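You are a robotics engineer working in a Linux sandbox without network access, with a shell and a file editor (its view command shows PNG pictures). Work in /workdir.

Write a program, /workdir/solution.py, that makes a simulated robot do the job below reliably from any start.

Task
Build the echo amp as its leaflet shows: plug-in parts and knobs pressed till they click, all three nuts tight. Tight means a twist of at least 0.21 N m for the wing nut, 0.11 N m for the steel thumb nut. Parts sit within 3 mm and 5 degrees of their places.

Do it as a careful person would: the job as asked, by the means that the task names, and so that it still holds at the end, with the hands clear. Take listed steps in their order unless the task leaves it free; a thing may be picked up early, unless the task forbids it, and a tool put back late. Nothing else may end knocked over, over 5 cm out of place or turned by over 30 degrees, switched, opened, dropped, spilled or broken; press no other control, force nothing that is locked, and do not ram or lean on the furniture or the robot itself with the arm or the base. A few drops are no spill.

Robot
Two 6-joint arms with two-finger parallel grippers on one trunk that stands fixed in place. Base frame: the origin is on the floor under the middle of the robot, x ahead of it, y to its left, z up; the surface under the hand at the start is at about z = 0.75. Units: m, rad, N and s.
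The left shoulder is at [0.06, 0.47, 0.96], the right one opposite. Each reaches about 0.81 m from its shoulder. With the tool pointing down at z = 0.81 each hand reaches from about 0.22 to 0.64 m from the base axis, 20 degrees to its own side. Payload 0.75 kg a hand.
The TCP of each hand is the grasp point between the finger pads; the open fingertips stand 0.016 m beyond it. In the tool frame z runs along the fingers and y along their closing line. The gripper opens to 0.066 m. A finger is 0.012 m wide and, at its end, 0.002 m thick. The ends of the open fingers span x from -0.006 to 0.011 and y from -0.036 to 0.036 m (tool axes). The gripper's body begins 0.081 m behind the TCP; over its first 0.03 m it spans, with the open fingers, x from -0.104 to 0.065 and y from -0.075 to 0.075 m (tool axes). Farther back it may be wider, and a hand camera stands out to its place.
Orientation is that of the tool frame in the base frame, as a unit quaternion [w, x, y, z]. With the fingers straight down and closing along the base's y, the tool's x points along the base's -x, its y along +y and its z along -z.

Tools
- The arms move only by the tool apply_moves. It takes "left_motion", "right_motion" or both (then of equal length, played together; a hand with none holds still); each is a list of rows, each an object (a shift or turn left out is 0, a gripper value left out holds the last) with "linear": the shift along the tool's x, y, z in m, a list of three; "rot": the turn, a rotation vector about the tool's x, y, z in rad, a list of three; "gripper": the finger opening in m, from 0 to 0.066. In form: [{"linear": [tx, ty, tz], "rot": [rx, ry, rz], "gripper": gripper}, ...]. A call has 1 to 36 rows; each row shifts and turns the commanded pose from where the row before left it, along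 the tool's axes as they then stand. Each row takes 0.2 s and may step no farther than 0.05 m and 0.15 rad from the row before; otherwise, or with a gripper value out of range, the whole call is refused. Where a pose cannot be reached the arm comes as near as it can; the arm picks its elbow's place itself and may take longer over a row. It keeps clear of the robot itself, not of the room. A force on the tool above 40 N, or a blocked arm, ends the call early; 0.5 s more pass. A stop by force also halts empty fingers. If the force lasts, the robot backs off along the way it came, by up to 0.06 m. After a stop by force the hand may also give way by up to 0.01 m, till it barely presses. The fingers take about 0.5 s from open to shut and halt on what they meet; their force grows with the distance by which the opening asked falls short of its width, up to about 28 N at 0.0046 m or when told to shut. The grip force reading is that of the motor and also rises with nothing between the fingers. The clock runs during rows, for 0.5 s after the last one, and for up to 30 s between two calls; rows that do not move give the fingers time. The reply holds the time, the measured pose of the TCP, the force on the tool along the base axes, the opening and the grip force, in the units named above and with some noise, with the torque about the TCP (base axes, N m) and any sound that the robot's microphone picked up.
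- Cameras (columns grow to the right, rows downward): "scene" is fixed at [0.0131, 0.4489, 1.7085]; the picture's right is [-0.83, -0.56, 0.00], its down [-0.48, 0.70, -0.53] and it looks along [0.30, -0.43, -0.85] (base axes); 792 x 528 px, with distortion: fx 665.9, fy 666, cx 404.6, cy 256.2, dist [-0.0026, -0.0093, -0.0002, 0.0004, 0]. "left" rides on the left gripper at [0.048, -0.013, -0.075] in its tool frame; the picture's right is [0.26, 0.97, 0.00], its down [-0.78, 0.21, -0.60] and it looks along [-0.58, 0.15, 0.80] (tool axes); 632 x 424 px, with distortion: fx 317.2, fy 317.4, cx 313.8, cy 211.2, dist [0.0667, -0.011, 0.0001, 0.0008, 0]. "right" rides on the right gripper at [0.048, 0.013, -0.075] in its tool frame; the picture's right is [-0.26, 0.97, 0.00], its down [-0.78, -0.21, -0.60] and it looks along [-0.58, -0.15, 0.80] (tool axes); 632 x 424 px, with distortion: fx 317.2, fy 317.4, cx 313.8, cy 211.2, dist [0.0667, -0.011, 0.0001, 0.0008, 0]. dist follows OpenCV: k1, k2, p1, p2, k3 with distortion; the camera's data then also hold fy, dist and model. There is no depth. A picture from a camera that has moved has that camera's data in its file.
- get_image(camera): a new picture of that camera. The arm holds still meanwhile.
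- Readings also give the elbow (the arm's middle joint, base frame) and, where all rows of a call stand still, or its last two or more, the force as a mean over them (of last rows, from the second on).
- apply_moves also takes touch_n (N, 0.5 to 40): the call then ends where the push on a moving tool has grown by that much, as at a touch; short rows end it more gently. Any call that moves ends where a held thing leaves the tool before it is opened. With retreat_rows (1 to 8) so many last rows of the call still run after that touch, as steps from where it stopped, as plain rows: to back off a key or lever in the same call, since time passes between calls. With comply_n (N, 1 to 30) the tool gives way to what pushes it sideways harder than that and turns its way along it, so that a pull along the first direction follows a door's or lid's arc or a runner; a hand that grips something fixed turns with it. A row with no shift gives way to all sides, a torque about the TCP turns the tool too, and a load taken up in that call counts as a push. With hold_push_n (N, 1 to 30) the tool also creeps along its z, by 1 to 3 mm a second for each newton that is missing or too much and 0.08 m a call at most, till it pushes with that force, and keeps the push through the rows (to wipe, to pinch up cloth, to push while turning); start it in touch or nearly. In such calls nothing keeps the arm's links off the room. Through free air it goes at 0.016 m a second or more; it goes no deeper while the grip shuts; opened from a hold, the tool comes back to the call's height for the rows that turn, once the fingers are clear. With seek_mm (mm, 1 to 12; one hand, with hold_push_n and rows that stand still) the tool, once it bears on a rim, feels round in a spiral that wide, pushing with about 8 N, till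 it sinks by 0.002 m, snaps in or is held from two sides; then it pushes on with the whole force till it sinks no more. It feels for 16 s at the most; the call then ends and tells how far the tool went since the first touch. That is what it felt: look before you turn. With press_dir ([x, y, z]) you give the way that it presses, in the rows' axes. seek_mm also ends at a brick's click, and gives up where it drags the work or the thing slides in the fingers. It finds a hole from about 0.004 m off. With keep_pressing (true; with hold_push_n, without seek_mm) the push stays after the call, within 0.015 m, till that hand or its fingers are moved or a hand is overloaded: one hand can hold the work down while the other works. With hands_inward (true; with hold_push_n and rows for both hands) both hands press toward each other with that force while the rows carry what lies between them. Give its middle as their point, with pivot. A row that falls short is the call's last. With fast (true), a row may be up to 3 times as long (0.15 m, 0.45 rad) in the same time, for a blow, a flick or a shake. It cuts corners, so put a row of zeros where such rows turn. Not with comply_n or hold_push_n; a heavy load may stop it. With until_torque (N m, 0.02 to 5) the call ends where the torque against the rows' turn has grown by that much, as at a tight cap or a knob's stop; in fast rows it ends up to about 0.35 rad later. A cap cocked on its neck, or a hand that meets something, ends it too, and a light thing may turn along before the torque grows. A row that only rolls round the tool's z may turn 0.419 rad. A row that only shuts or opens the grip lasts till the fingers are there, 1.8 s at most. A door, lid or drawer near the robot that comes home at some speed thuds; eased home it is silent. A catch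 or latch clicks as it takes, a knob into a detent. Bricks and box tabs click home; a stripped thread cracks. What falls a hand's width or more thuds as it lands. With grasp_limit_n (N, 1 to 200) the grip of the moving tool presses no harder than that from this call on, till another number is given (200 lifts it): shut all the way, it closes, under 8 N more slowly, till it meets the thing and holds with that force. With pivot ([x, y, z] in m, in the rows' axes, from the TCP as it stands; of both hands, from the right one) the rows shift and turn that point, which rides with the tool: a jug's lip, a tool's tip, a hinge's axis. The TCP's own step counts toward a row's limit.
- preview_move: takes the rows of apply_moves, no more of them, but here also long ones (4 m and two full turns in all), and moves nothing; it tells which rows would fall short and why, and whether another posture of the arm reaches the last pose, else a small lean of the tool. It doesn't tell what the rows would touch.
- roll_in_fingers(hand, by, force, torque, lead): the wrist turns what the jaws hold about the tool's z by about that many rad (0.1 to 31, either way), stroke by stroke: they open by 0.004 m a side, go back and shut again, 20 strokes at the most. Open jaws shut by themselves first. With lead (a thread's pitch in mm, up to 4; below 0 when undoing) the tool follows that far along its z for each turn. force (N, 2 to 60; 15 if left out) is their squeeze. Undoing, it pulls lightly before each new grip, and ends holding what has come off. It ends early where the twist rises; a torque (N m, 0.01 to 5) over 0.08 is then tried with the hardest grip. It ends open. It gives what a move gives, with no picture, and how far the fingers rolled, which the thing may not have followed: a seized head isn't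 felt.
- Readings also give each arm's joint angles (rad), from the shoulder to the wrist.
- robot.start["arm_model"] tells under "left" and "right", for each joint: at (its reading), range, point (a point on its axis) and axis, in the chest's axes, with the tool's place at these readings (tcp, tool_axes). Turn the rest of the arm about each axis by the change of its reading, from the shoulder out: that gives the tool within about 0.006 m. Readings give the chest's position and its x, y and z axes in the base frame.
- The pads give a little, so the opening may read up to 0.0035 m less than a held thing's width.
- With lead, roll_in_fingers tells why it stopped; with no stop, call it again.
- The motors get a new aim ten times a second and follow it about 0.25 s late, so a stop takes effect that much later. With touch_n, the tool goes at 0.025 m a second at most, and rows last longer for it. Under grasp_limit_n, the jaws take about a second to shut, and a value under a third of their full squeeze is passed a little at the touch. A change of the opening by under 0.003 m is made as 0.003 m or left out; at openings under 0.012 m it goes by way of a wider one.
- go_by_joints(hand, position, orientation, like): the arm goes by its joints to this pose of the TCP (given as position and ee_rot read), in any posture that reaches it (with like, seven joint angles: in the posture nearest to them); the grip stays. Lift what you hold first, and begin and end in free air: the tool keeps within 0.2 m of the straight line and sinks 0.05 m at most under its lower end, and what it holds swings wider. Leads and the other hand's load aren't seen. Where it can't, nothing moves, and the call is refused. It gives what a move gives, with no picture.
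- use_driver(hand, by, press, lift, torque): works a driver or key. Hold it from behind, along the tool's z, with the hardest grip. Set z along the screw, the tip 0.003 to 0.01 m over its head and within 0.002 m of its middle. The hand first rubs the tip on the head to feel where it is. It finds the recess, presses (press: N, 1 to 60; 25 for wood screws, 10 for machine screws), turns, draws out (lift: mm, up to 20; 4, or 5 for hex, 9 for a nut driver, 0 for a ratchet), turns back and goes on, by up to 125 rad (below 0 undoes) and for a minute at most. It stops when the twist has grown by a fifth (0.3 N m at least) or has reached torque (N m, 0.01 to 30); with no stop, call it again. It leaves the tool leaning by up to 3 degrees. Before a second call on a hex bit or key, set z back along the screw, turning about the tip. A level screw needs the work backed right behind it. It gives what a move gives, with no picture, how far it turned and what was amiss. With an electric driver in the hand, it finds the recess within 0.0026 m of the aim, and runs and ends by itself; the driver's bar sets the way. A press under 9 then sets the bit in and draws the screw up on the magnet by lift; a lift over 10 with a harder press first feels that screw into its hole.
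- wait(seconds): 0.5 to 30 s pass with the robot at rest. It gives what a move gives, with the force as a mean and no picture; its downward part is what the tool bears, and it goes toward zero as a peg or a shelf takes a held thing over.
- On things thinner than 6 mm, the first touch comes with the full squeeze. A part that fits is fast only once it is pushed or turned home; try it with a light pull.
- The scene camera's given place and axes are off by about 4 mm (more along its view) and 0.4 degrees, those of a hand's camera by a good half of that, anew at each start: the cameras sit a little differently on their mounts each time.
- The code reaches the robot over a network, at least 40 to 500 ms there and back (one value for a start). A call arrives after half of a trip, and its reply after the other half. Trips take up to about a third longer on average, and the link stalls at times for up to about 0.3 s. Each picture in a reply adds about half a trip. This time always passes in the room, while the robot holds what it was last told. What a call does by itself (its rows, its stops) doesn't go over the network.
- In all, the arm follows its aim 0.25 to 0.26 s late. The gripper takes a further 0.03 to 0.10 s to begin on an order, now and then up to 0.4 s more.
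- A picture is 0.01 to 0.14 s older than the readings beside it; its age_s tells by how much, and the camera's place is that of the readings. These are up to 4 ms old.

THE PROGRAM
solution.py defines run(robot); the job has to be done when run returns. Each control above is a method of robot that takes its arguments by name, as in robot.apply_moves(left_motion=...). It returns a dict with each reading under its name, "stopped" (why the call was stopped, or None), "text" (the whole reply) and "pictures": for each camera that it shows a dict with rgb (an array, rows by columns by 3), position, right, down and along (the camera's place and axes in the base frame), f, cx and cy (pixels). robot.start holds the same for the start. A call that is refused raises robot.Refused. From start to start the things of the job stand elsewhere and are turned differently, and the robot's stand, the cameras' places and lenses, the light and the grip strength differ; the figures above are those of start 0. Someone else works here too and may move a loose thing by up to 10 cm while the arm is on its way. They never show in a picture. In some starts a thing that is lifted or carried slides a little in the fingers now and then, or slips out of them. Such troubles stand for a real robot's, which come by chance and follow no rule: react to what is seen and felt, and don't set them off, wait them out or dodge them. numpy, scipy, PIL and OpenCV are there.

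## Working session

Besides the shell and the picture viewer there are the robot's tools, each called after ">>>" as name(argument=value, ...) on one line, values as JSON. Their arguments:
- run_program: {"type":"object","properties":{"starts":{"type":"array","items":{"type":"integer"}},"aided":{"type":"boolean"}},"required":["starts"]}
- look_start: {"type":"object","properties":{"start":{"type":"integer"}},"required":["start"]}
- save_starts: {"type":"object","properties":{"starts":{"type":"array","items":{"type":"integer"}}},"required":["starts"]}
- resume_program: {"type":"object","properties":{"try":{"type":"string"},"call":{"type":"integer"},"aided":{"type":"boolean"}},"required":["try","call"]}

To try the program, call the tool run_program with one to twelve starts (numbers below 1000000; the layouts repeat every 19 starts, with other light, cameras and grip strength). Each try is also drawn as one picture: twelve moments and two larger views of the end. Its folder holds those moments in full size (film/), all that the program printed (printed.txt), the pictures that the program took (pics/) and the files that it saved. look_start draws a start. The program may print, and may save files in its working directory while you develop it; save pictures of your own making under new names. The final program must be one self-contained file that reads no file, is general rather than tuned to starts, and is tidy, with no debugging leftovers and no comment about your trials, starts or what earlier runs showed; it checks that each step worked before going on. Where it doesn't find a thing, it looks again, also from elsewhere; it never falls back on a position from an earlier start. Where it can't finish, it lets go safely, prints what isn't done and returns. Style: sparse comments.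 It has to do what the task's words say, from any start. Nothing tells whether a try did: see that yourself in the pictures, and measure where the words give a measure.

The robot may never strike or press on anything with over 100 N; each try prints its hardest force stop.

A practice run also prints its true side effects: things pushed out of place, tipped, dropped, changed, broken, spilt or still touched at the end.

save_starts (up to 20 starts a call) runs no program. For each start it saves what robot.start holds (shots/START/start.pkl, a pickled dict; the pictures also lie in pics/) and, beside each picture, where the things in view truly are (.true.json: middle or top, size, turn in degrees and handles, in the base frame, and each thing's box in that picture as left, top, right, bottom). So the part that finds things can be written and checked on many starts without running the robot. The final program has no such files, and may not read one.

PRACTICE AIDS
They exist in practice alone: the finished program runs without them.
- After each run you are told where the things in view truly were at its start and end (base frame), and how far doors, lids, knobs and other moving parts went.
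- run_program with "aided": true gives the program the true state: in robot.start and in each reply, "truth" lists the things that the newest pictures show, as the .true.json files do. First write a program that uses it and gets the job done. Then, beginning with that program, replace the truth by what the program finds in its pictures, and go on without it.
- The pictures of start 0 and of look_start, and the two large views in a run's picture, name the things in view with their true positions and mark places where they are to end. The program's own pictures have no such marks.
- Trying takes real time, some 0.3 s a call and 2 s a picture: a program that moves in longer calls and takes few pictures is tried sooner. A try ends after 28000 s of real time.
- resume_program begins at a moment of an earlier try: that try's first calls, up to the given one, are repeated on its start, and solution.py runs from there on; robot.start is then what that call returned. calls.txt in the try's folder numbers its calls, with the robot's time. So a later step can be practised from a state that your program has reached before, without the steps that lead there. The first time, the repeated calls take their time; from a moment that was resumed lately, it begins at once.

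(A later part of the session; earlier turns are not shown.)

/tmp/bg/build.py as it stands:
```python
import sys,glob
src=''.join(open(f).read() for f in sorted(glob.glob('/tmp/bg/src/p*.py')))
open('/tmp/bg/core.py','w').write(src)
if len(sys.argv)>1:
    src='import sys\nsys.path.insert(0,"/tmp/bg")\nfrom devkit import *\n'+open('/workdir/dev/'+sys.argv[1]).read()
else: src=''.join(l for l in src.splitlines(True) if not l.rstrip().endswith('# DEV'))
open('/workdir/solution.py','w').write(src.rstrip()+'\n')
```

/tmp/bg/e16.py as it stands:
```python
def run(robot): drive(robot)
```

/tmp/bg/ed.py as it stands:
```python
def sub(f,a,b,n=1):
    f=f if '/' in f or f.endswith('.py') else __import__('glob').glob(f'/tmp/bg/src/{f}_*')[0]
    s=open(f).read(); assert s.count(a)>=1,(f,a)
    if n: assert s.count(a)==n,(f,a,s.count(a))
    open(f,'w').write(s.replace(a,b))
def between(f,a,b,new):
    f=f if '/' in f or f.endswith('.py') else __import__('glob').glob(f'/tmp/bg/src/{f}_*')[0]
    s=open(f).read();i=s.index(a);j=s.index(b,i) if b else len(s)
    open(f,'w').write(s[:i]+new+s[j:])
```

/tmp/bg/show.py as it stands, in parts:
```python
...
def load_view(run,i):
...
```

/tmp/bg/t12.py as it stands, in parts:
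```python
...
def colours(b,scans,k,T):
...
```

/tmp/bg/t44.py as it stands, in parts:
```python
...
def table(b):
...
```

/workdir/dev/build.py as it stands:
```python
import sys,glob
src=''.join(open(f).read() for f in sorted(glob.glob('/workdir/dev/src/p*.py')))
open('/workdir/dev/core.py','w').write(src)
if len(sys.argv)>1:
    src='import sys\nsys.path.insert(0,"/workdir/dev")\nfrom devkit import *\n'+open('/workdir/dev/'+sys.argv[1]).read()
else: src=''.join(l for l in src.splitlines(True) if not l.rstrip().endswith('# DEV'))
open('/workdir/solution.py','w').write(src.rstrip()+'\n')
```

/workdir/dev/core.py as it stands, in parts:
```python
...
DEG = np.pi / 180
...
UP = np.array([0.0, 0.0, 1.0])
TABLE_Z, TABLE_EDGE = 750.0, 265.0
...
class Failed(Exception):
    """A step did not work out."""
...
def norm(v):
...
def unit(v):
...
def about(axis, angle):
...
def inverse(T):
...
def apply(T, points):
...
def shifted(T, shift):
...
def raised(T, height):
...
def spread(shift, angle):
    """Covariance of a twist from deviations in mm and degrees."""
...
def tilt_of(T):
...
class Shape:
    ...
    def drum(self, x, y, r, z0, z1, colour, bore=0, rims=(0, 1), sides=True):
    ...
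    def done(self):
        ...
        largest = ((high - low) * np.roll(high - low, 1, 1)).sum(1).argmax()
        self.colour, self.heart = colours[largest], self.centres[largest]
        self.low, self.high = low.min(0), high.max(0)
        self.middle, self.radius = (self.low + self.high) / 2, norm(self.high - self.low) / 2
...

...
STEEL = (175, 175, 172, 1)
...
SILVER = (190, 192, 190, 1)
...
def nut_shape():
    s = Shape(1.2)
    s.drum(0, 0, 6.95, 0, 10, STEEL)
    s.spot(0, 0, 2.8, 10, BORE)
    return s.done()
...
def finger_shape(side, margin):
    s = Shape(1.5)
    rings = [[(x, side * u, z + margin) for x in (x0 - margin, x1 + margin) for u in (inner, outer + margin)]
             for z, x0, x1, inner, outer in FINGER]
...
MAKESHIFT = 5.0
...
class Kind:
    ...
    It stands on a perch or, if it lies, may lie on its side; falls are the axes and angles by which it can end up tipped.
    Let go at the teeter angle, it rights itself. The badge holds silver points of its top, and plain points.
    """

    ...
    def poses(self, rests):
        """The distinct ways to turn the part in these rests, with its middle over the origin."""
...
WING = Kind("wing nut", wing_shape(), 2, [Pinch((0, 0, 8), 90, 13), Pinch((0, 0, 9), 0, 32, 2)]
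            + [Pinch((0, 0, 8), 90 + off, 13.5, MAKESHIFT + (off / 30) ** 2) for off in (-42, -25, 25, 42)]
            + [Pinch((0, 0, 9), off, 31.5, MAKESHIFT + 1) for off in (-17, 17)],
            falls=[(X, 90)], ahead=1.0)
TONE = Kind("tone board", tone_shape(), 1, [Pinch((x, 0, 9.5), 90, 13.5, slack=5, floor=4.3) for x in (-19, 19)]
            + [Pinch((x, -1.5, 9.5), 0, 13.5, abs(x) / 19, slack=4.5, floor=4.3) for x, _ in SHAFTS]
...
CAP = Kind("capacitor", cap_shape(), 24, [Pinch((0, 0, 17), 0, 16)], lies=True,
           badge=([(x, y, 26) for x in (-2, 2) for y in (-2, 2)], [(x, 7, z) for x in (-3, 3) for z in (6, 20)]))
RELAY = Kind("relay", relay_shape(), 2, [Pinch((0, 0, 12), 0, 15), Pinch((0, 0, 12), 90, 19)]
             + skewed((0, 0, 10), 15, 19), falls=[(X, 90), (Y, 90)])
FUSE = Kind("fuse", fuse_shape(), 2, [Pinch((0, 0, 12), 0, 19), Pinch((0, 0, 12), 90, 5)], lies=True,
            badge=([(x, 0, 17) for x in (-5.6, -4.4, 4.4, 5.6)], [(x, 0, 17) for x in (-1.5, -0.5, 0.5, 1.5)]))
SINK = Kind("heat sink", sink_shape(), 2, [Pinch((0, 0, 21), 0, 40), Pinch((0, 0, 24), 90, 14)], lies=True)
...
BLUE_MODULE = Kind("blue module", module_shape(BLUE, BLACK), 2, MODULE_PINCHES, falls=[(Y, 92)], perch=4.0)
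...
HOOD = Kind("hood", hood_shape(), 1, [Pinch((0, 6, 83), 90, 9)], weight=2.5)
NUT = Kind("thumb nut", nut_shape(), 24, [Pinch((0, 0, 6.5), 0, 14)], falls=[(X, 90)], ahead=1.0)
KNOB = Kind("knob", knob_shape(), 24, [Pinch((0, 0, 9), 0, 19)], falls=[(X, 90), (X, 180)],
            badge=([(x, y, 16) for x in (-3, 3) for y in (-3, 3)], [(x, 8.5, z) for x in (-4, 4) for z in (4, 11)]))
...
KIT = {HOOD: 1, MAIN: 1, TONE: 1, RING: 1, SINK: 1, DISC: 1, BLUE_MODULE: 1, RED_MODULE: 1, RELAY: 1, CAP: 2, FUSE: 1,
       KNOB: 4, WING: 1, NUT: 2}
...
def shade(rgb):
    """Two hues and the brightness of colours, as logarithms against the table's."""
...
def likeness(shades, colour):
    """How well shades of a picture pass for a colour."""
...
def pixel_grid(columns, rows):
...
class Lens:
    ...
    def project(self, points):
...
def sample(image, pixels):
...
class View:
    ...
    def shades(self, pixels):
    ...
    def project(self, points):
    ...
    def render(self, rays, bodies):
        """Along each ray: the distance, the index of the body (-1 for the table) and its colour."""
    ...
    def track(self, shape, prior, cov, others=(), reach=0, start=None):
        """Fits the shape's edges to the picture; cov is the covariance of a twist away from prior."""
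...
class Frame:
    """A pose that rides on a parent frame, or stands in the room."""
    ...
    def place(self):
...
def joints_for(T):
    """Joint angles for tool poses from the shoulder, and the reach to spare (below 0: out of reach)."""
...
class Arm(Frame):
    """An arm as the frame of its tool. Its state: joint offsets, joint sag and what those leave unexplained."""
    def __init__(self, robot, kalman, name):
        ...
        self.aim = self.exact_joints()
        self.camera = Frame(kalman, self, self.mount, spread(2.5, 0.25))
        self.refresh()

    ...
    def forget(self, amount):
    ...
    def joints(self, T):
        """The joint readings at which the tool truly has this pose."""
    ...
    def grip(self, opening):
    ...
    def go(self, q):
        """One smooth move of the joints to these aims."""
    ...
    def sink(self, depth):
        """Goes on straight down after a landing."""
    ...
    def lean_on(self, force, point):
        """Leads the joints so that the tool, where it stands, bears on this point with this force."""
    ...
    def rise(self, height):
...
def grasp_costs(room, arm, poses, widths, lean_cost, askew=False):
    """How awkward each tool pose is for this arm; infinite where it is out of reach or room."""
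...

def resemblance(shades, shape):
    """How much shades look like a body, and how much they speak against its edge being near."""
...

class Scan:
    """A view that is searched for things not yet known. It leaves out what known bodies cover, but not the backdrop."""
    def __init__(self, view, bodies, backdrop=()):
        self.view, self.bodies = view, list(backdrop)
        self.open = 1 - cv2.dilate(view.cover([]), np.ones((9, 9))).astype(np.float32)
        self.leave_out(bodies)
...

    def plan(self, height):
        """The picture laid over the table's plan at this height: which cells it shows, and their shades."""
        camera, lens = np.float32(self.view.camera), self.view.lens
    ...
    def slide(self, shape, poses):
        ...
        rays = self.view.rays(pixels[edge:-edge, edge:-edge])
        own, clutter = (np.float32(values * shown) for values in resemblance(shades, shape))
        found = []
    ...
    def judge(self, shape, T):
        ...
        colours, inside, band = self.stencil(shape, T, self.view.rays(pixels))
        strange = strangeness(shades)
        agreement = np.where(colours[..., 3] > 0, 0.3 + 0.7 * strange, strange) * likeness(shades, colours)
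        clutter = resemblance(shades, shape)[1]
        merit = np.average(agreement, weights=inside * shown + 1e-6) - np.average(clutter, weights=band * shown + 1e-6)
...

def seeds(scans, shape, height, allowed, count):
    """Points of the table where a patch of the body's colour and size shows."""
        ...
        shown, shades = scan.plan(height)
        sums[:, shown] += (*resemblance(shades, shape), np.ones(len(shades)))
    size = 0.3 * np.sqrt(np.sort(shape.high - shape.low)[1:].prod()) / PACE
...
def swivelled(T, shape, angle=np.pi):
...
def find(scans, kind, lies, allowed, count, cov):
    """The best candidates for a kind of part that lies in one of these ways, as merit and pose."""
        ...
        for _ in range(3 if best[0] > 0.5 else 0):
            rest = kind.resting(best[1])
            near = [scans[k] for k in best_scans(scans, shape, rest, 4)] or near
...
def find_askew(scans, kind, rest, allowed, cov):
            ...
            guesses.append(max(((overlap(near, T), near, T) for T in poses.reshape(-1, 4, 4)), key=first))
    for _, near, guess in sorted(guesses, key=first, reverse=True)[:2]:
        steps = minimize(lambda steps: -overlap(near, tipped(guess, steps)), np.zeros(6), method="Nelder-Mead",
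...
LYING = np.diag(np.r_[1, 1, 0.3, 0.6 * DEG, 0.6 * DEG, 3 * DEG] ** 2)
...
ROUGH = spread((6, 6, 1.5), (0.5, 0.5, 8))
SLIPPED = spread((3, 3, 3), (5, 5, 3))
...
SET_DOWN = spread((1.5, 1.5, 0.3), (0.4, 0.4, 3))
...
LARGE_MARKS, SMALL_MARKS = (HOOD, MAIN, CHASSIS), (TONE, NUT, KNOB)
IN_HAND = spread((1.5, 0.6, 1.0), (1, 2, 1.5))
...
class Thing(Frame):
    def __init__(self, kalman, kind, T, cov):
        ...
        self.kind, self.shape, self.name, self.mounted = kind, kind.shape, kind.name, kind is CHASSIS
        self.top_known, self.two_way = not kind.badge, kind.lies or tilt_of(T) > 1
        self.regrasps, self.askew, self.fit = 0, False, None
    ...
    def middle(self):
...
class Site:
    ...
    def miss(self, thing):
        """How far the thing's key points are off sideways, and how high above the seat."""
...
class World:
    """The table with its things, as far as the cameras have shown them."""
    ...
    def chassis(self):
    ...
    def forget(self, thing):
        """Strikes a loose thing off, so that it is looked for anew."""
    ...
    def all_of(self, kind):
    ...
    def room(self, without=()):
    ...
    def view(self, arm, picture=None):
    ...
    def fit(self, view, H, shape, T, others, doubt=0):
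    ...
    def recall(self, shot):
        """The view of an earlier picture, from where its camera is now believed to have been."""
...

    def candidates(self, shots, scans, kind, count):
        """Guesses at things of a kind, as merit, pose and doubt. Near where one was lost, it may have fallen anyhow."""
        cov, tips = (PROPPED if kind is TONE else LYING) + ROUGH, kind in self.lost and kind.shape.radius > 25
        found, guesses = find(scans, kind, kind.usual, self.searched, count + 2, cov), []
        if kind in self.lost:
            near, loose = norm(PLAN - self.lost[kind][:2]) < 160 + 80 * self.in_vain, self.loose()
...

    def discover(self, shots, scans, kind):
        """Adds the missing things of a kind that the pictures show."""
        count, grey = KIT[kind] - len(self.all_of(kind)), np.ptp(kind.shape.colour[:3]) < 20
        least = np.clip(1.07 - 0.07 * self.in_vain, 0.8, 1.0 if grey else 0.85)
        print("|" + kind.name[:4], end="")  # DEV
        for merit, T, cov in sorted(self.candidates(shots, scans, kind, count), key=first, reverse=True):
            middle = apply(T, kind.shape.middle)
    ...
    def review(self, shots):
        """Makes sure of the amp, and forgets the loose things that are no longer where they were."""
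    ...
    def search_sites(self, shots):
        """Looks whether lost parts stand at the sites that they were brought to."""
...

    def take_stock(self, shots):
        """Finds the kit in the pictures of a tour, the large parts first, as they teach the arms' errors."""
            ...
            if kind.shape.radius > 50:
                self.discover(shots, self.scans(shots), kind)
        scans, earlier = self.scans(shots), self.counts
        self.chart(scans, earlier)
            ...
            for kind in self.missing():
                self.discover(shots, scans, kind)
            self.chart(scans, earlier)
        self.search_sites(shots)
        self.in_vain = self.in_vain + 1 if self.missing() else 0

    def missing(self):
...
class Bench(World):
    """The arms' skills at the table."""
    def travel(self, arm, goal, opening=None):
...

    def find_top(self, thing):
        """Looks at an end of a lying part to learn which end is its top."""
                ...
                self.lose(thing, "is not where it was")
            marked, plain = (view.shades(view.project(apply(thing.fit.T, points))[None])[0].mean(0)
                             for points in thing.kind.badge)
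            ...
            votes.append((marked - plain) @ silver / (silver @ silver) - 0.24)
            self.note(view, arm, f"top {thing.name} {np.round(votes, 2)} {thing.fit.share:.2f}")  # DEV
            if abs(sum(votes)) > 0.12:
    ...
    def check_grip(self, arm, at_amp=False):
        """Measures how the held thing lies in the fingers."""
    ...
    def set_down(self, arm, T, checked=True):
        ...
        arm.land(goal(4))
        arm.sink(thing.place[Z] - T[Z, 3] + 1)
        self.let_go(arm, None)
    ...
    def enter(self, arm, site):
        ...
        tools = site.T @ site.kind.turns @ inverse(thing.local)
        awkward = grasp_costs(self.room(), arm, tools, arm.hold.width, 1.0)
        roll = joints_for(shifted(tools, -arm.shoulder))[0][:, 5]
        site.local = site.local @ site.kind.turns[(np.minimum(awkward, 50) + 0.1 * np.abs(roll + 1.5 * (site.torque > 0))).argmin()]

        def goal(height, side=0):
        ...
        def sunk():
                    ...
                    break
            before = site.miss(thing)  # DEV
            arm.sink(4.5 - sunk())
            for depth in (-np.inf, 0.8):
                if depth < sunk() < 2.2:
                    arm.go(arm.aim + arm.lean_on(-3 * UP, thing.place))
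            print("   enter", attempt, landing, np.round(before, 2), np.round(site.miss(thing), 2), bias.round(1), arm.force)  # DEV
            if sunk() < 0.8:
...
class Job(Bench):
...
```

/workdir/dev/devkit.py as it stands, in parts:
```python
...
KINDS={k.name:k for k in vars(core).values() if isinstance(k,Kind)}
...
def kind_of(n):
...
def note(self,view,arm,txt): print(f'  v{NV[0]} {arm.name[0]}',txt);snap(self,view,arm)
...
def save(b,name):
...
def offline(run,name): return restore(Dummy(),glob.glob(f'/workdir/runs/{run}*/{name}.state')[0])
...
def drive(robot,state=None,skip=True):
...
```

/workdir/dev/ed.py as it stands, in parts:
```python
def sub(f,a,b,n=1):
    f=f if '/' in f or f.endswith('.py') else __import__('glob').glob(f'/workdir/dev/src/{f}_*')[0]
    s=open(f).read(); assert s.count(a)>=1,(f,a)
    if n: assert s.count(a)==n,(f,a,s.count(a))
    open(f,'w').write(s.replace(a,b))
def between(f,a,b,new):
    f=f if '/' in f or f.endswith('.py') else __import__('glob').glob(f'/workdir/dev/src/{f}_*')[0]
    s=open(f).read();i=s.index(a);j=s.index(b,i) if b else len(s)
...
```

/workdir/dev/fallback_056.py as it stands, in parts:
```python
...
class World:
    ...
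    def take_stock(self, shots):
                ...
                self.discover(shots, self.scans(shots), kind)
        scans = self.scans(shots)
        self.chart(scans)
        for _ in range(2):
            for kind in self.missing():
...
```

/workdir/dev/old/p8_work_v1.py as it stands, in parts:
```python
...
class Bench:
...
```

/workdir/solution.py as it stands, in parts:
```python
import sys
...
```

```bash
cd /workdir/dev; cp -r src old/src_067; cat > _p.py <<'EOF'
from ed import *
# shapes
sub('p2','''    s.drum(0, 0, 6.95, 0, 10, STEEL)
''','''    s.drum(0, 0, 6.95, 2, 10, STEEL)
    s.drum(0, 0, 5.3, 0, 2, STEEL, rims=(0,))
''')
sub('p2','''    rings = [[(x, side * u, z + margin) for x in (x0 - margin, x1 + margin) for u in (inner, outer + margin)]''',
'''    rings = [[(x, side * u, z + margin) for x in (x0 - margin, min(x1, 19) + margin) for u in (inner, outer + margin)]''')
sub('p2','''falls=[(X, 90)], ahead=1.0)
KNOB''','''falls=[(X, 90)], ahead=1.0, badge=())
KNOB''')
sub('p2','''    Let go at the teeter angle, it rights itself. The badge holds silver points of its top, and plain points.
''','''    Let go at the teeter angle, it rights itself. The badge holds silver points of its top, and plain points;
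    an empty one means that only the outline tells the top.
''')
sub('p1','''        self.colour, self.heart = colours[largest], self.centres[largest]
''','''        self.colour, self.heart, self.deck = colours[largest], self.centres[largest], high[largest, Z]
''')
# camera mount
sub('p5','''        self.camera = Frame(kalman, self, self.mount, spread(2.5, 0.25))
''','''        along = np.r_[self.mount[:3, Z], 0, 0, 0]
        self.camera = Frame(kalman, self, self.mount, spread(2.0, 0.25) + 3.5 ** 2 * np.outer(along, along))
''')
# scans of a deck
between('p7','def resemblance(shades, shape):','class Scan:','')
sub('p7','''        self.view, self.bodies = view, list(backdrop)
''','''        self.view, self.bodies, self.level = view, list(backdrop), 0.0
''')
sub('p7','''    def plan(self, height):
''','''    def strangeness(self, shades):
        return strangeness(shades)

    def resemblance(self, shades, shape):
        """How much shades look like a body, and how much they speak against its edge being near."""
        strange, like = self.strangeness(shades), likeness(shades, shape.colour)
        return strange * like, strange * (0.35 + 0.65 * like if shape.colour[3] > 0 else like)

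    def resting(self, kind, T):
        return raised(kind.resting(raised(T, -self.level)), self.level)

    def plan(self, height):
''')
sub('p7','for values in resemblance(shades, shape))','for values in self.resemblance(shades, shape))')
sub('p7','        strange = strangeness(shades)\n','        strange = self.strangeness(shades)\n')
sub('p7','clutter = resemblance(shades, shape)[1]','clutter = self.resemblance(shades, shape)[1]')
sub('p7','(*resemblance(shades, shape), np.ones','(*scan.resemblance(shades, shape), np.ones')
sub('p7','rest = kind.resting(best[1])','rest = near[0].resting(kind, best[1])')
sub('p7','''def seeds(scans''','''class DeckScan(Scan):
    """A view in which the flat top of a known thing is searched instead of the table."""

    def __init__(self, view, bodies, deck):
        super().__init__(view, [], bodies)
        self.colour, self.level = deck.shape.colour, deck.place[Z] + deck.shape.deck - TABLE_Z
        rays = view.rays(pixel_grid(*(np.arange(1.5, size, 4) for size in view.lens.size)))
        heights = view.camera[Z, 3] + rays[..., Z] * view.render(rays.reshape(-1, 3), bodies)[0].reshape(rays.shape[:2])
        self.open *= cv2.resize(np.float32(np.abs(heights - TABLE_Z - self.level) < 1.5), self.open.shape[::-1])

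    def strangeness(self, shades):
        return 1 - likeness(shades, self.colour)


def seeds(scans''')
sub('p8','self.top_known, self.two_way = not kind.badge,','self.top_known, self.two_way = kind.badge is None,')
sub('p8','''    def candidates(self, shots, scans, kind, count):
''','''    def candidates(self, shots, scans, kind):
''')
sub('p8','''        found, guesses = find(scans, kind, kind.usual, self.searched, count + 2, cov), []
''','''        count = KIT[kind] - len(self.all_of(kind))
        found, guesses = find(scans, kind, kind.usual, self.searched, count + 2, cov), []
''')
sub('p8','''    def discover(self, shots, scans, kind):
        """Adds the missing things of a kind that the pictures show."""
''','''    def discover(self, shots, scans, kind, guesses):
        """Adds the missing things of a kind, from the guesses that are good enough."""
''')
sub('p8','sorted(self.candidates(shots, scans, kind, count), key=first','sorted(guesses, key=first')
sub('p8','''                self.discover(shots, self.scans(shots), kind)
''','''                scans = self.scans(shots)
                self.discover(shots, scans, kind, self.candidates(shots, scans, kind))
''')
sub('p8','''                self.discover(shots, scans, kind)
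''','''                self.discover(shots, scans, kind, self.candidates(shots, scans, kind))
''')
sub('p8','''    def take_stock(self''','''    def search_decks(self, shots):
        """Looks for small parts that have fallen onto the amp."""
        for deck in [thing for thing in self.things if thing.mounted and thing.kind in LARGE_MARKS]:
            lost = [kind for kind in self.missing() if kind in self.lost and kind.shape.radius < 30]
            scans = [DeckScan(self.recall(shot), self.bodies(), deck) for shot in shots if lost]
            for kind in lost:
                found = [find(scans, kind, raised(kind.poses([rest]), scans[0].level), True, 2, LYING + ROUGH)
                         for rest in kind.rests]
                self.discover(shots, scans, kind, [(merit, scans[0].resting(kind, T), LYING) for merit, T in sum(found, [])])

    def take_stock(self''')
sub('p8','''        self.search_sites(shots)
''','''        self.search_sites(shots)
        self.search_decks(shots)
''')
# top of a lying nut
between('p9','''            marked, plain = (view.shades''','''            self.note(view''','''            votes.append(self.top_vote(view, thing))
''')
sub('p9','''    def find_top(self, thing):''','''    def top_vote(self, view, thing):
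        """Above 0 where the picture shows the top at the end where it is believed to be."""
        T, shape = thing.fit.T, thing.shape
        if not thing.kind.badge:
            return thing.fit.share - view.track(shape, swivelled(T, shape), SET_DOWN, self.bodies([thing])).share
        marked, plain = (view.shades(view.project(apply(T, points))[None])[0].mean(0) for points in thing.kind.badge)
        silver = shade(SILVER) - shade(shape.colour)
        return (marked - plain) @ silver / (silver @ silver) - 0.24

    def find_top(self, thing):''')
# set-down of a makeshift grip, entry guards
sub('p9','arm.sink(thing.place[Z] - T[Z, 3] + 1)','arm.sink(thing.place[Z] - T[Z, 3] + (1 if arm.hold.fine < MAKESHIFT else -0.5))')
sub('p9','''        awkward = grasp_costs(self.room(), arm, tools, arm.hold.width, 1.0)
        roll = joints_for(shifted(tools, -arm.shoulder))[0][:, 5]
        site.local = site.local @ site.kind.turns[(np.minimum(awkward, 50) + 0.1 * np.abs(roll + 1.5 * (site.torque > 0))).argmin()]
''','''        joints, spare = joints_for(shifted(tools, -arm.shoulder))
        awkward = np.minimum(grasp_costs(self.room(), arm, tools, arm.hold.width, 1.0), 50) + np.maximum(14 - spare, 0)
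        site.local = site.local @ site.kind.turns[(awkward + 0.1 * np.abs(joints[:, 5] + 1.5 * (site.torque > 0))).argmin()]
''')
sub('p9','''            before = site.miss(thing)  # DEV
            arm.sink(4.5 - sunk())
            for depth in (-np.inf, 0.8):
                if depth < sunk() < 2.2:
                    arm.go(arm.aim + arm.lean_on(-3 * UP, thing.place))
''','''            if norm(off[:, :2]).max() > 4 or site.torque and tilt_of(arm.T) < np.pi - 10 * DEG:
                raise Failed(f"the {thing.name} cannot be lined up")
            before = site.miss(thing)  # DEV
            arm.sink(4.5 - sunk())
            caught = sunk() < 2.2
            for depth in (-np.inf, 0.8):
                if depth < sunk() < 2.2:
                    arm.go(arm.aim + arm.lean_on(-3 * UP, thing.place))
            if caught and sunk() > 2.2 and "snap" not in arm.heard:
                self.check_grip(arm, True)
''')
EOF
python3 _p.py && python3 build.py e16.py && cat > _t.py <<'EOF'
from show import *
from t48 import shots_of
import time
for i in (119,121,123,125,127):
    e,v=load_view('067_start250',i)
    bodies=[(KINDS[n].shape,T) for n,T,_ in e['things']]
    k=min(range(len(bodies)),key=lambda k:norm(bodies[k][1][:3,3]-e['tool'][:3,3]))
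    s,T=bodies[k]; oth=bodies[:k]+bodies[k+1:]
    f=v.track(s,T,IN_HAND+SLIPPED,oth,reach=20)
    print(i,round(f.share,2),f.count,apply(inverse(e['tool'])@f.T,s.middle).round(1))
print(glob.glob('/workdir/runs/067_start248/tour*'),glob.glob('/workdir/runs/066_start228/tour*'),glob.glob('/workdir/runs/066_start228/f*.state'))
EOF
OMP_NUM_THREADS=1 python3 _t.py; time python3 t48.py 067_start248 f3 4 "thumb nut"
```

```text
119 0.9 60 [ 1.7  0.1 13. ]
121 0.93 56 [ 0.   0.  11.5]
123 0.95 57 [-0.4  0.1 11.1]
125 0.97 58 [ 0.2  0.  11.5]
127 0.97 58 [-0.1  0.  10.9]
['/workdir/runs/067_start248/tour4.pkl', '/workdir/runs/067_start248/tour2.pkl', '/workdir/runs/067_start248/tour3.pkl', '/workdir/runs/067_start248/tour6.pkl', '/workdir/runs/067_start248/tour1.pkl', '/workdir/runs/067_start248/tour5.pkl'] ['/workdir/runs/066_start228/tour4.pkl', '/workdir/runs/066_start228/tour2.pkl', '/workdir/runs/066_start228/tour3.pkl', '/workdir/runs/066_start228/tour1.pkl', '/workdir/runs/066_start228/tour5.pkl'] ['/workdir/runs/066_start228/f2.state', '/workdir/runs/066_start228/f1.state', '/workdir/runs/066_start228/f5.state', '/workdir/runs/066_start228/f3.state', '/workdir/runs/066_start228/f4.state']
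|thum 0.79 0.73 0.69 0.55 0.54 0.39 0.38|thum 0.79 0.73 0.69 0.55 0.54 0.39 0.38   unconfirmed thumb nut [False, False]
|thum|thum 0.99 0.72 0.43 0.34|thum 0.03 0.02
[299.6 157.7 816. ] 0.1 False
real	0m22.783s
user	0m23.156s
sys	0m0.567s
```

```bash
cd /workdir/dev; cat > t52.py <<'EOF'
# t52.py run state kind tours... : deck search offline
from devkit import *
from t48 import shots_of
import time
run,state,kind=sys.argv[1:4];kind=KINDS[kind]
for tour in sys.argv[4:]:
    b=offline(run,state)
    for a in b.arms: a.held=None
    for x in b.all_of(kind):
        if not x.mounted: b.forget(x)
    shots=shots_of(b,run,tour);b.review(shots);t=time.time()
    deck=b.all_of(HOOD)[0]
    scans=[DeckScan(b.recall(s),b.bodies(),deck) for s in shots];t1=time.time()
    for rest in kind.rests:
        print(tour,round(tilt_of(rest)/DEG),[(round(m,2),apply(T,kind.shape.middle).round(1).tolist(),scans[0].resting(kind,T)[:3,2].round(1).tolist()) for m,T in find(scans,kind,raised(kind.poses([rest]),scans[0].level),True,2,LYING+ROUGH)])
    print('  secs',round(t1-t,1),round(time.time()-t1,1))
EOF
export OMP_NUM_THREADS=1; python3 t52.py 067_start248 f3 "thumb nut" 3 4 5 6 & python3 t52.py 066_start228 f3 knob 3 4 5 > /tmp/o2; wait; cat /tmp/o2; tail -3 ../runs/066_start228/printed.txt | cut -c1-200
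```

```text
3 0 [(0.72, [296.9, 4.6, 816.6], [0.0, 0.0, 1.0]), (0.34, [295.4, 34.5, 815.7], [0.0, 0.0, 1.0])]
3 90 [(0.84, [298.5, 3.9, 818.5], [-1.0, 0.3, 0.0]), (0.41, [297.4, 62.5, 817.7], [0.8, -0.6, 0.0])]
  secs 0.3 3.6
4 0 [(0.69, [297.6, 2.5, 815.7], [0.0, 0.0, 1.0]), (0.34, [282.5, 124.1, 815.6], [0.0, 0.0, 1.0])]
4 90 [(0.99, [299.3, 3.7, 818.2], [-0.9, 0.4, 0.0]), (0.43, [283.7, 121.0, 817.7], [0.7, 0.7, 0.0])]
  secs 0.3 2.5
5 0 [(0.69, [298.8, 2.2, 815.6], [0.0, 0.0, 1.0]), (0.32, [297.1, 89.2, 815.7], [0.0, 0.0, 1.0])]
5 90 [(1.07, [299.3, 1.9, 817.7], [-0.9, 0.4, 0.0]), (0.45, [360.6, 43.0, 817.2], [-0.1, -1.0, 0.0])]
  secs 0.3 3.2
6 0 [(0.73, [302.2, 2.0, 815.9], [0.0, 0.0, 1.0]), (0.29, [295.8, 97.2, 815.7], [0.0, 0.0, 1.0])]
6 90 [(1.09, [299.0, 1.4, 817.8], [-0.9, 0.4, 0.0]), (0.42, [299.2, 40.9, 817.8], [1.0, 0.1, 0.0])]
  secs 0.3 4.7
3 0 [(1.03, [293.8, -36.3, 820.0], [0.0, 0.0, 1.0]), (0.28, [306.3, -85.9, 819.0], [0.0, 0.0, 1.0])]
3 90 [(0.82, [293.6, -38.1, 820.6], [0.5, 0.9, 0.0]), (0.47, [360.7, -58.3, 820.7], [0.0, -1.0, 0.0])]
3 180 [(1.26, [293.5, -36.7, 818.4], [-0.0, -0.0, -1.0]), (0.28, [358.9, -47.6, 819.0], [0.0, -0.0, -1.0])]
  secs 0.3 8.7
4 0 [(0.97, [293.2, -36.6, 819.5], [0.0, 0.0, 1.0]), (0.3, [360.7, 45.1, 819.0], [0.0, 0.0, 1.0])]
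4 90 [(0.7, [292.1, -35.1, 820.6], [-0.5, 0.9, 0.0]), (0.5, [358.6, -56.4, 821.6], [-1.0, -0.0, 0.0])]
4 180 [(1.11, [293.0, -36.4, 819.1], [-0.0, -0.0, -1.0]), (0.29, [360.2, 44.2, 819.0], [0.0, -0.0, -1.0])]
  secs 0.2 6.9
5 0 [(1.03, [293.6, -36.5, 820.3], [0.0, 0.0, 1.0]), (0.24, [361.9, -15.3, 819.1], [0.0, 0.0, 1.0])]
5 90 [(0.97, [293.3, -37.2, 821.2], [0.5, 0.9, 0.0]), (0.42, [358.2, -36.5, 820.4], [-0.1, -1.0, 0.0])]
5 180 [(1.31, [293.3, -36.8, 819.5], [-0.0, -0.0, -1.0]), (0.33, [365.2, -70.6, 819.9], [0.0, -0.0, -1.0])]
  secs 0.3 9.1
#1889 v209 s20 no knob is in sight [pick:2439 < fill:2447 < work:2484]
#1954 v209 s20 no knob is in sight [pick:2439 < fill:2447 < work:2484]
undone 1 wall 35 cpu 190
```

```bash
cd /workdir/dev; cat e17.py; sed -n 123,175p devkit.py; cat > _p.py <<'EOF'
from ed import *
sub('p8','''                self.discover(shots, scans, kind, [(merit, scans[0].resting(kind, T), LYING) for merit, T in sum(found, [])])
''','''                guesses = [(merit + 0.2, scans[0].resting(kind, T), LYING) for merit, T in sum(found, [])]
                self.discover(shots, scans, kind, guesses)
''')
EOF
python3 _p.py
```

```text
import random
def run(robot):
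    rng=random.Random(int(robot.start['left_position'][0]*1e6+robot.start['right_position'][1]*1e5)+int(robot.start['pictures']['scene']['rgb'].sum()))
    todo={RING,DISC,TONE,MAIN,HOOD};armed=[None];tries={}
    _enter=Bench.enter;_follow=Arm.follow;_leaf=core.leaflet
    def enter(self,arm,site):
        if site.kind in todo: todo.discard(site.kind);armed[0]=rng.uniform(.55,1.05);self.dropped=site.kind
        try: _enter(self,arm,site)
        finally: armed[0]=None
    Bench.enter=enter
    _call2=Arm.call
    def call(self,control,**k):
        key=self.name+'_motion'
        if armed[0] and key in k and len(k[key])>3:
            rows=k[key];n=max(1,int(armed[0]*len(rows))-1);rows=[dict(r) for r in rows[:n+2]]
            for r in rows[n-1:]: r['gripper']=min(.066,self.gap/1000+.02)
            f=armed[0];armed[0]=None;_call2(self,control,**{key:rows});self.aim=self.exact_joints()+SAG
            print('DROP',self.held.name,round(f,2),self.place.round());self.grip(0);raise Stopped('dropped')
        _call2(self,control,**k)
    Arm.call=call
    def leaflet(ch):
        s=_leaf(ch)
        for x in s: x.done=x.kind not in (RING,DISC,TONE,MAIN,HOOD) or x.kind not in KIT
        return s
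    core.leaflet=leaflet
    _ts=World.take_stock
    def take_stock(self,shots):
        k=getattr(self,'dropped',None)
        if k:
            t=SEEN.get(k);print('\nTRUTH tour',self.tours,k.name,t and (np.round(np.array(t['centre'])*1000),t['yaw'],t['tilt'],'amp',(apply(inverse(self.chassis.T),np.array(t['centre'])*1000)).round()))
            pickle.dump((k.name,t),open(f'truth{self.tours}.pkl','wb'));save(self,f'pre{self.tours}')
        _ts(self,shots)
        if k: print('\nFOUND',[(t.middle.round(),round(tilt_of(t.T)/DEG)) for t in self.all_of(k)])
    World.take_stock=take_stock
    SEEN={};_pic=Arm.picture
    def picture(self):
        p=_pic(self)
        for t in self.robot.truth or []: SEEN[kind_of(t['name'])]=t
        return p
    Arm.picture=picture
    _sv=Job.survey
    def survey(self): SEEN.clear();_sv(self)
    Job.survey=survey
    _f=Job.fill
    def fill(self,site):
        tries[site.kind]=tries.get(site.kind,0)+1
        if tries[site.kind]>4 or site.kind in self.missing() and self.in_vain>1:
            site.done=True;SUM.append('SKIP '+site.kind.name);KIT.pop(site.kind,0);self.dropped=None;return
        _f(self,site);self.dropped=None
    Job.fill=fill;Job.most=18
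    Job.berth.__globals__['HOOD']
    drive(robot);print([s for s in SUM if 'dropped' not in s][:-7])
import sys,traceback,builtins
OUT=sys.stdout;SUM=[];NS=[0]
def where(e): return ' < '.join(f'{f.name}:{f.lineno}' for f in traceback.extract_tb(e.__traceback__)[::-1] if f.filename.endswith('core.py'))
_fill=Job.fill
def fill(self,site):
    i=self.sites.index(site)+2;save(self,f's{i}_{NS[0]}');print('=====',i,site.kind.name);self.step=i;_fill(self,site)
Job.fill=fill
_work=Job.work
def work(self):
    try:
        if getattr(self,'skip',False):
            self.skip=False
            for site in self.undone(): self.fill(site)
        else: _work(self)
    except Exception as e:
        NS[0]+=1;print('\nFAIL',repr(e),where(e));SUM.append(f'#{self.robot.calls} v{NV[0]} s{getattr(self,"step",0)} {str(e)[:55]} [{where(e)[:40]}]');save(self,f'f{NS[0]}')
        if NS[0]>=Job.most: raise KeyError('enough')
        raise
Job.work=work;Job.most=7
_mr=Job.make_room
def make_room(self): print();save(self,f's1_{NS[0]}');_mr(self)
Job.make_room=make_room
def drive(robot,state=None,skip=True):
    t=time.time();sys.stdout=open('log.txt','w',buffering=1)
    try:
        if state: robot,b=resume(robot,*state);b.skip=skip;b.measure_fingers=lambda *a:None
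        else: b=Job(Counting(robot))
        if state:
            del b.measure_fingers;Job.measure_fingers=lambda *a:None;b.robot.start=dict(b.robot.start,pictures=dict(left=None,right=None));Job.keep=lambda *a:None
            if not skip:
                for arm in b.arms:
                    if not arm.parked: b.free(arm)
        b.build()
        for arm in b.arms: b.park(arm)
    except Exception as e: SUM.append('CRASH '+repr(e)[:80]+where(e)[:60])
    finally: sys.stdout=OUT
    print('\n'.join(SUM[-7:]));print('undone',len(b.undone()),'wall',round((time.time()-t)/60),'cpu',round(time.process_time()))
def TRUE(b,thing):
    c=[t for t in b.robot.truth or [] if kind_of(t['name']) is thing.kind]
    if not c: return ''
    t=min(c,key=lambda t:norm(np.array(t['centre'])*1000-thing.middle));return f"T z{t['centre'][2]*1000:.1f} y{t['yaw']:.0f}"
core.TRUE=TRUE
```

```bash
cd /workdir/dev; cat > e20.py <<'EOF'
import random
def run(robot):
    seed=int(robot.start['pictures']['scene']['rgb'].sum());rng=random.Random(seed)
    todo={NUT,KNOB} if rng.random()<.6 else set(rng.sample([WING,FUSE,RELAY,CAP,SINK,BLUE_MODULE],2))|{KNOB}
    _enter=Bench.enter
    def enter(self,arm,site):
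        if site.kind in todo and (site.kind is not KNOB or rng.random()<.5):
            todo.discard(site.kind);thing=arm.held
            tools=site.T@site.kind.turns@inverse(thing.local)
            T=tools[np.minimum(grasp_costs(self.room(),arm,tools,arm.hold.width,1.0),50).argmin()]
            side=about(Z,rng.uniform(-1,1))@unit((self.chassis.place-site.T[:3,3])*(1,1,0))*rng.uniform(6,22)
            self.travel(arm,shifted(T,side+(site.entry+rng.uniform(6,14))*UP))
            arm.grip(min(arm.gap+14,66));arm.rise(20);arm.grip(0);SUM.append('DROP '+thing.name);print('DROP',thing.name,thing.place.round())
            self.dropped=thing.kind;self.check_grip(arm)
        _enter(self,arm,site)
    Bench.enter=enter
    _ts=World.take_stock
    def take_stock(self,shots):
        k=getattr(self,'dropped',None)
        if k:
            print('\nTRUTH tour',self.tours,k.name,[(np.round(np.array(t['centre'])*1000),t['yaw'],t['tilt'],'amp',(apply(inverse(self.chassis.T),np.array(t['centre'])*1000)).round()) for t in SEEN.values() if kind_of(t['name']) is k])
            save(self,f'pre{self.tours}')
        _ts(self,shots)
        if k: print('\nFOUND',[(t.middle.round(),round(tilt_of(t.T)/DEG)) for t in self.all_of(k) if not t.mounted])
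    World.take_stock=take_stock
    SEEN={};_pic=Arm.picture
    def picture(self):
        p=_pic(self)
        for t in self.robot.truth or []: SEEN[t['name'],tuple(np.round(t['centre'],2))]=t
        return p
    Arm.picture=picture
    _sv=Job.survey
    def survey(self): SEEN.clear();_sv(self)
    Job.survey=survey
    _f=Job.fill
    def fill(self,site): _f(self,site);self.dropped=None
    Job.fill=fill;Job.most=10
    drive(robot)
EOF
python3 build.py e20.py; python3 -c "import ast;ast.parse(open('/workdir/solution.py').read())"; for r in ../runs/06[5-6]_*; do rm -rf $r/pics; done
```

```text
(no output)
```

>>> run_program(starts=[249,251,252,253,255,256,257,258,259,260,261,262], aided=true)

```text
start 249: the program ran to its end; ended at 3384 s after 2188 calls; force stops 0; side effects: none; picture: runs/068_start249/film.png
truly, at the start (base frame, m): amplifier chassis middle [0.477, 0.076, 0.786], turned -91.0 degrees; ring transformer middle [0.308, 0.159, 0.763], turned 76.0 degrees; clamp disc middle [0.375, 0.258, 0.754], turned -113.0 degrees; main board middle [0.491, -0.127, 0.764], turned -86.0 degrees; tone board middle [0.326, -0.288, 0.772], turned 88.0 degrees; amplifier hood middle [0.446, 0.42, 0.795], turned 94.0 degrees; wing nut middle [0.465, 0.25, 0.757], turned 121.0 degrees; capacitor middle [0.558, -0.266, 0.758], turned -174.0 degrees; capacitor middle [0.285, -0.352, 0.758], turned 50.0 degrees; heat sink middle [0.432, -0.284, 0.757], turned -163.0 degrees; relay middle [0.544, -0.333, 0.758], turned 80.0 degrees; blue player module middle [0.295, -0.086, 0.769], turned -86.0 degrees; red radio module middle [0.299, -0.131, 0.769], turned -86.0 degrees; flat fuse middle [0.311, 0.031, 0.753], turned -166.0 degrees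; steel thumb nut middle [0.35, -0.403, 0.755], turned -132.0 degrees; steel thumb nut middle [0.662, -0.366, 0.755], turned 173.0 degrees
truly, at the end (base frame, m): amplifier chassis middle [0.31, 0.072, 0.786], turned -86.0 degrees; amplifier hood middle [0.31, 0.071, 0.802], turned -86.0 degrees; steel thumb nut middle [0.301, -0.017, 0.816], turned 71.0 degrees; steel thumb nut middle [0.287, 0.158, 0.816], turned 170.0 degrees; amplifier knob middle [0.268, 0.012, 0.821], turned 56.0 degrees; amplifier knob middle [0.262, 0.088, 0.821], turned -136.0 degrees; amplifier knob middle [0.265, 0.05, 0.821], turned -21.0 degrees; amplifier knob middle [0.259, 0.125, 0.821], turned -26.0 degrees; short white lead middle [0.313, -0.485, 0.752]; short white lead middle [0.395, -0.485, 0.752]; narrow white plug middle [0.334, -0.571, 0.753], turned 93.0 degrees; wide white plug middle [0.374, -0.572, 0.754], turned -90.0 degrees; narrow white plug middle [0.416, -0.571, 0.753], turned 93.0 degrees; short white lead middle [0.477, -0.485, 0.752]; wide white plug middle [0.456, -0.572, 0.754], turned -90.0 degrees; narrow white plug middle [0.498, -0.571, 0.753], turned 93.0 degrees
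DROP relay
#566 v64 s8 the relay is not in the fingers as it was [check_grip:2025 < insert:2313 < fill:251]
DROP blue module
#980 v110 s12 the blue module is not in the fingers as it was [check_grip:2025 < insert:2313 < fill:251]
DROP knob
#1722 v186 s17 the knob is not in the fingers as it was [check_grip:2025 < insert:2313 < fill:251]
#1920 v205 s17 the knob does not go in [enter:2297 < insert:2313 < fill:2511 < w]
undone 0 wall 52 cpu 281

start 251: the simulator could not run this start; take another

start 252: the simulator could not run this start; take another

start 253: the simulator could not run this start; take another

start 255: the simulator could not run this start; take another

start 256: the simulator could not run this start; take another

start 257: the simulator could not run this start; take another

start 258: the simulator could not run this start; take another

start 259: the program ran to its end; ended at 2814 s after 1369 calls; force stops 0; side effects: none; picture: runs/068_start259/film.png
truly, at the start (base frame, m): amplifier chassis middle [0.516, 0.053, 0.786], turned -91.0 degrees; ring transformer middle [0.356, 0.069, 0.763], turned 174.0 degrees; clamp disc middle [0.376, 0.474, 0.754], turned -57.0 degrees; main board middle [0.547, -0.132, 0.764], turned -85.0 degrees; tone board middle [0.665, -0.269, 0.772], turned -2.0 degrees; amplifier hood middle [0.495, 0.331, 0.795], turned -89.0 degrees; wing nut middle [0.612, 0.434, 0.757], turned -24.0 degrees; capacitor middle [0.347, -0.143, 0.758], turned 160.0 degrees; capacitor middle [0.579, -0.32, 0.758], turned -24.0 degrees; heat sink middle [0.663, -0.36, 0.757], turned 155.0 degrees; relay middle [0.325, -0.069, 0.758], turned -118.0 degrees; blue player module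 middle [0.424, -0.102, 0.769], turned -92.0 degrees; red radio module middle [0.422, -0.146, 0.769], turned -92.0 degrees; flat fuse middle [0.481, -0.229, 0.753], turned 91.0 degrees; steel thumb nut middle [0.557, -0.262, 0.755], turned 127.0 degrees; steel thumb nut middle [0.482, -0.382, 0.755], turned -57.0 degrees
truly, at the end (base frame, m): amplifier chassis middle [0.364, 0.051, 0.786], turned -84.0 degrees; ring transformer middle [0.387, 0.115, 0.77], turned -132.0 degrees; clamp disc middle [0.388, 0.115, 0.787], turned 13.0 degrees; main board middle [0.397, 0.02, 0.77], turned -84.0 degrees; tone board middle [0.318, 0.047, 0.802], turned -84.0 degrees; amplifier hood middle [0.631, 0.414, 0.795], turned 90.0 degrees; wing nut middle [0.388, 0.116, 0.798], turned -149.0 degrees; capacitor middle [0.406, 0.061, 0.782], turned 88.0 degrees; capacitor middle [0.382, 0.059, 0.782], turned 72.0 degrees; heat sink middle [0.415, 0.02, 0.785], turned -85.0 degrees; relay middle [0.415, -0.02, 0.777], turned 95.0 degrees; blue player module middle [0.41, 0.044, 0.782], turned -86.0 degrees; red radio module middle [0.421, -0.148, 0.769], turned -92.0 degrees; flat fuse middle [0.39, -0.02, 0.777], turned 95.0 degrees; steel thumb nut middle [0.557, -0.262, 0.755], turned 127.0 degrees; steel thumb nut middle [0.482, -0.382, 0.755], turned -57.0 degrees
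#722 v75 s8 the relay is not in the fingers as it was [check_grip:2025 < insert:2313 < fill:251]
DROP blue module
#1054 v109 s12 the blue module is not in the fingers as it was [check_grip:2025 < insert:2313 < fill:251]
#1122 v109 s12 no blue module is in sight [pick:2498 < fill:2506 < work:2543]
#1231 v115 s12 no blue module is in sight [pick:2498 < fill:2506 < work:2543]
#1297 v115 s12 no blue module is in sight [pick:2498 < fill:2506 < work:2543]
#1362 v115 s12 no blue module is in sight [pick:2498 < fill:2506 < work:2543]
undone 9 wall 43 cpu 370

start 260: the program ran to its end; ended at 3357 s after 2094 calls; force stops 0; side effects: none; picture: runs/068_start260/film.png
truly, at the start (base frame, m): amplifier chassis middle [0.432, -0.029, 0.786], turned -178.0 degrees; ring transformer middle [0.302, 0.287, 0.763], turned 158.0 degrees; clamp disc middle [0.628, 0.172, 0.754], turned 178.0 degrees; main board middle [0.505, -0.315, 0.764], turned -85.0 degrees; tone board middle [0.433, -0.162, 0.772], turned 156.0 degrees; amplifier hood middle [0.473, 0.177, 0.795], turned -90.0 degrees; capacitor middle [0.604, -0.393, 0.758], turned 72.0 degrees; capacitor middle [0.355, -0.443, 0.758], turned 174.0 degrees; heat sink middle [0.545, -0.432, 0.757], turned 9.0 degrees; relay middle [0.291, -0.165, 0.758], turned -107.0 degrees; blue player module middle [0.286, -0.259, 0.769], turned -71.0 degrees; red radio module middle [0.301, -0.302, 0.769], turned -71.0 degrees; flat fuse middle [0.306, -0.4, 0.753], turned 68.0 degrees; steel thumb nut middle [0.469, -0.417, 0.755], turned 81.0 degrees; steel thumb nut middle [0.488, -0.551, 0.755], turned -117.0 degrees; amplifier knob middle [0.463, 0.336, 0.758], turned 54.0 degrees
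truly, at the end (base frame, m): amplifier chassis middle [0.353, -0.072, 0.786], turned 177.0 degrees; amplifier hood middle [0.353, -0.072, 0.802], turned 177.0 degrees; steel thumb nut middle [0.442, -0.06, 0.816], turned -39.0 degrees; steel thumb nut middle [0.266, -0.051, 0.816], turned 87.0 degrees; amplifier knob middle [0.298, -0.022, 0.821], turned 80.0 degrees; amplifier knob middle [0.374, -0.026, 0.821], turned -113.0 degrees; amplifier knob middle [0.412, -0.028, 0.821], turned 13.0 degrees; amplifier knob middle [0.336, -0.024, 0.821], turned -120.0 degrees; short white lead middle [0.313, -0.635, 0.752]; short white lead middle [0.395, -0.635, 0.752]; module holder middle [0.299, -0.302, 0.754], turned -71.0 degrees; narrow board rest middle [0.433, -0.298, 0.755], turned -90.0 degrees; short white lead middle [0.477, -0.635, 0.752]; wide board rest middle [0.505, -0.315, 0.755], turned -85.0 degrees; narrow white plug middle [0.334, -0.721, 0.753], turned 93.0 degrees; wide white plug middle [0.374, -0.721, 0.754], turned -90.0 degrees
#1068 v135 s14 the hood is not where it was [lose:1643 < check:1997 < take:2000 < lif]
DROP thumb nut
#1193 v142 s15 the thumb nut is not in the fingers as it was [check_grip:2025 < insert:2313 < fill:251]
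#1520 v167 s16 the thumb nut is not where it was [lose:1643 < check:1997 < take:2000 < lif]
#1587 v167 s16 no thumb nut is in sight [pick:2498 < fill:2506 < work:2543]
DROP knob
#1936 v198 s18 the knob is not in the fingers as it was [check_grip:2025 < insert:2313 < fill:251]
undone 0 wall 53 cpu 344

start 261: the simulator could not run this start; take another

start 262: the simulator could not run this start; take another
```

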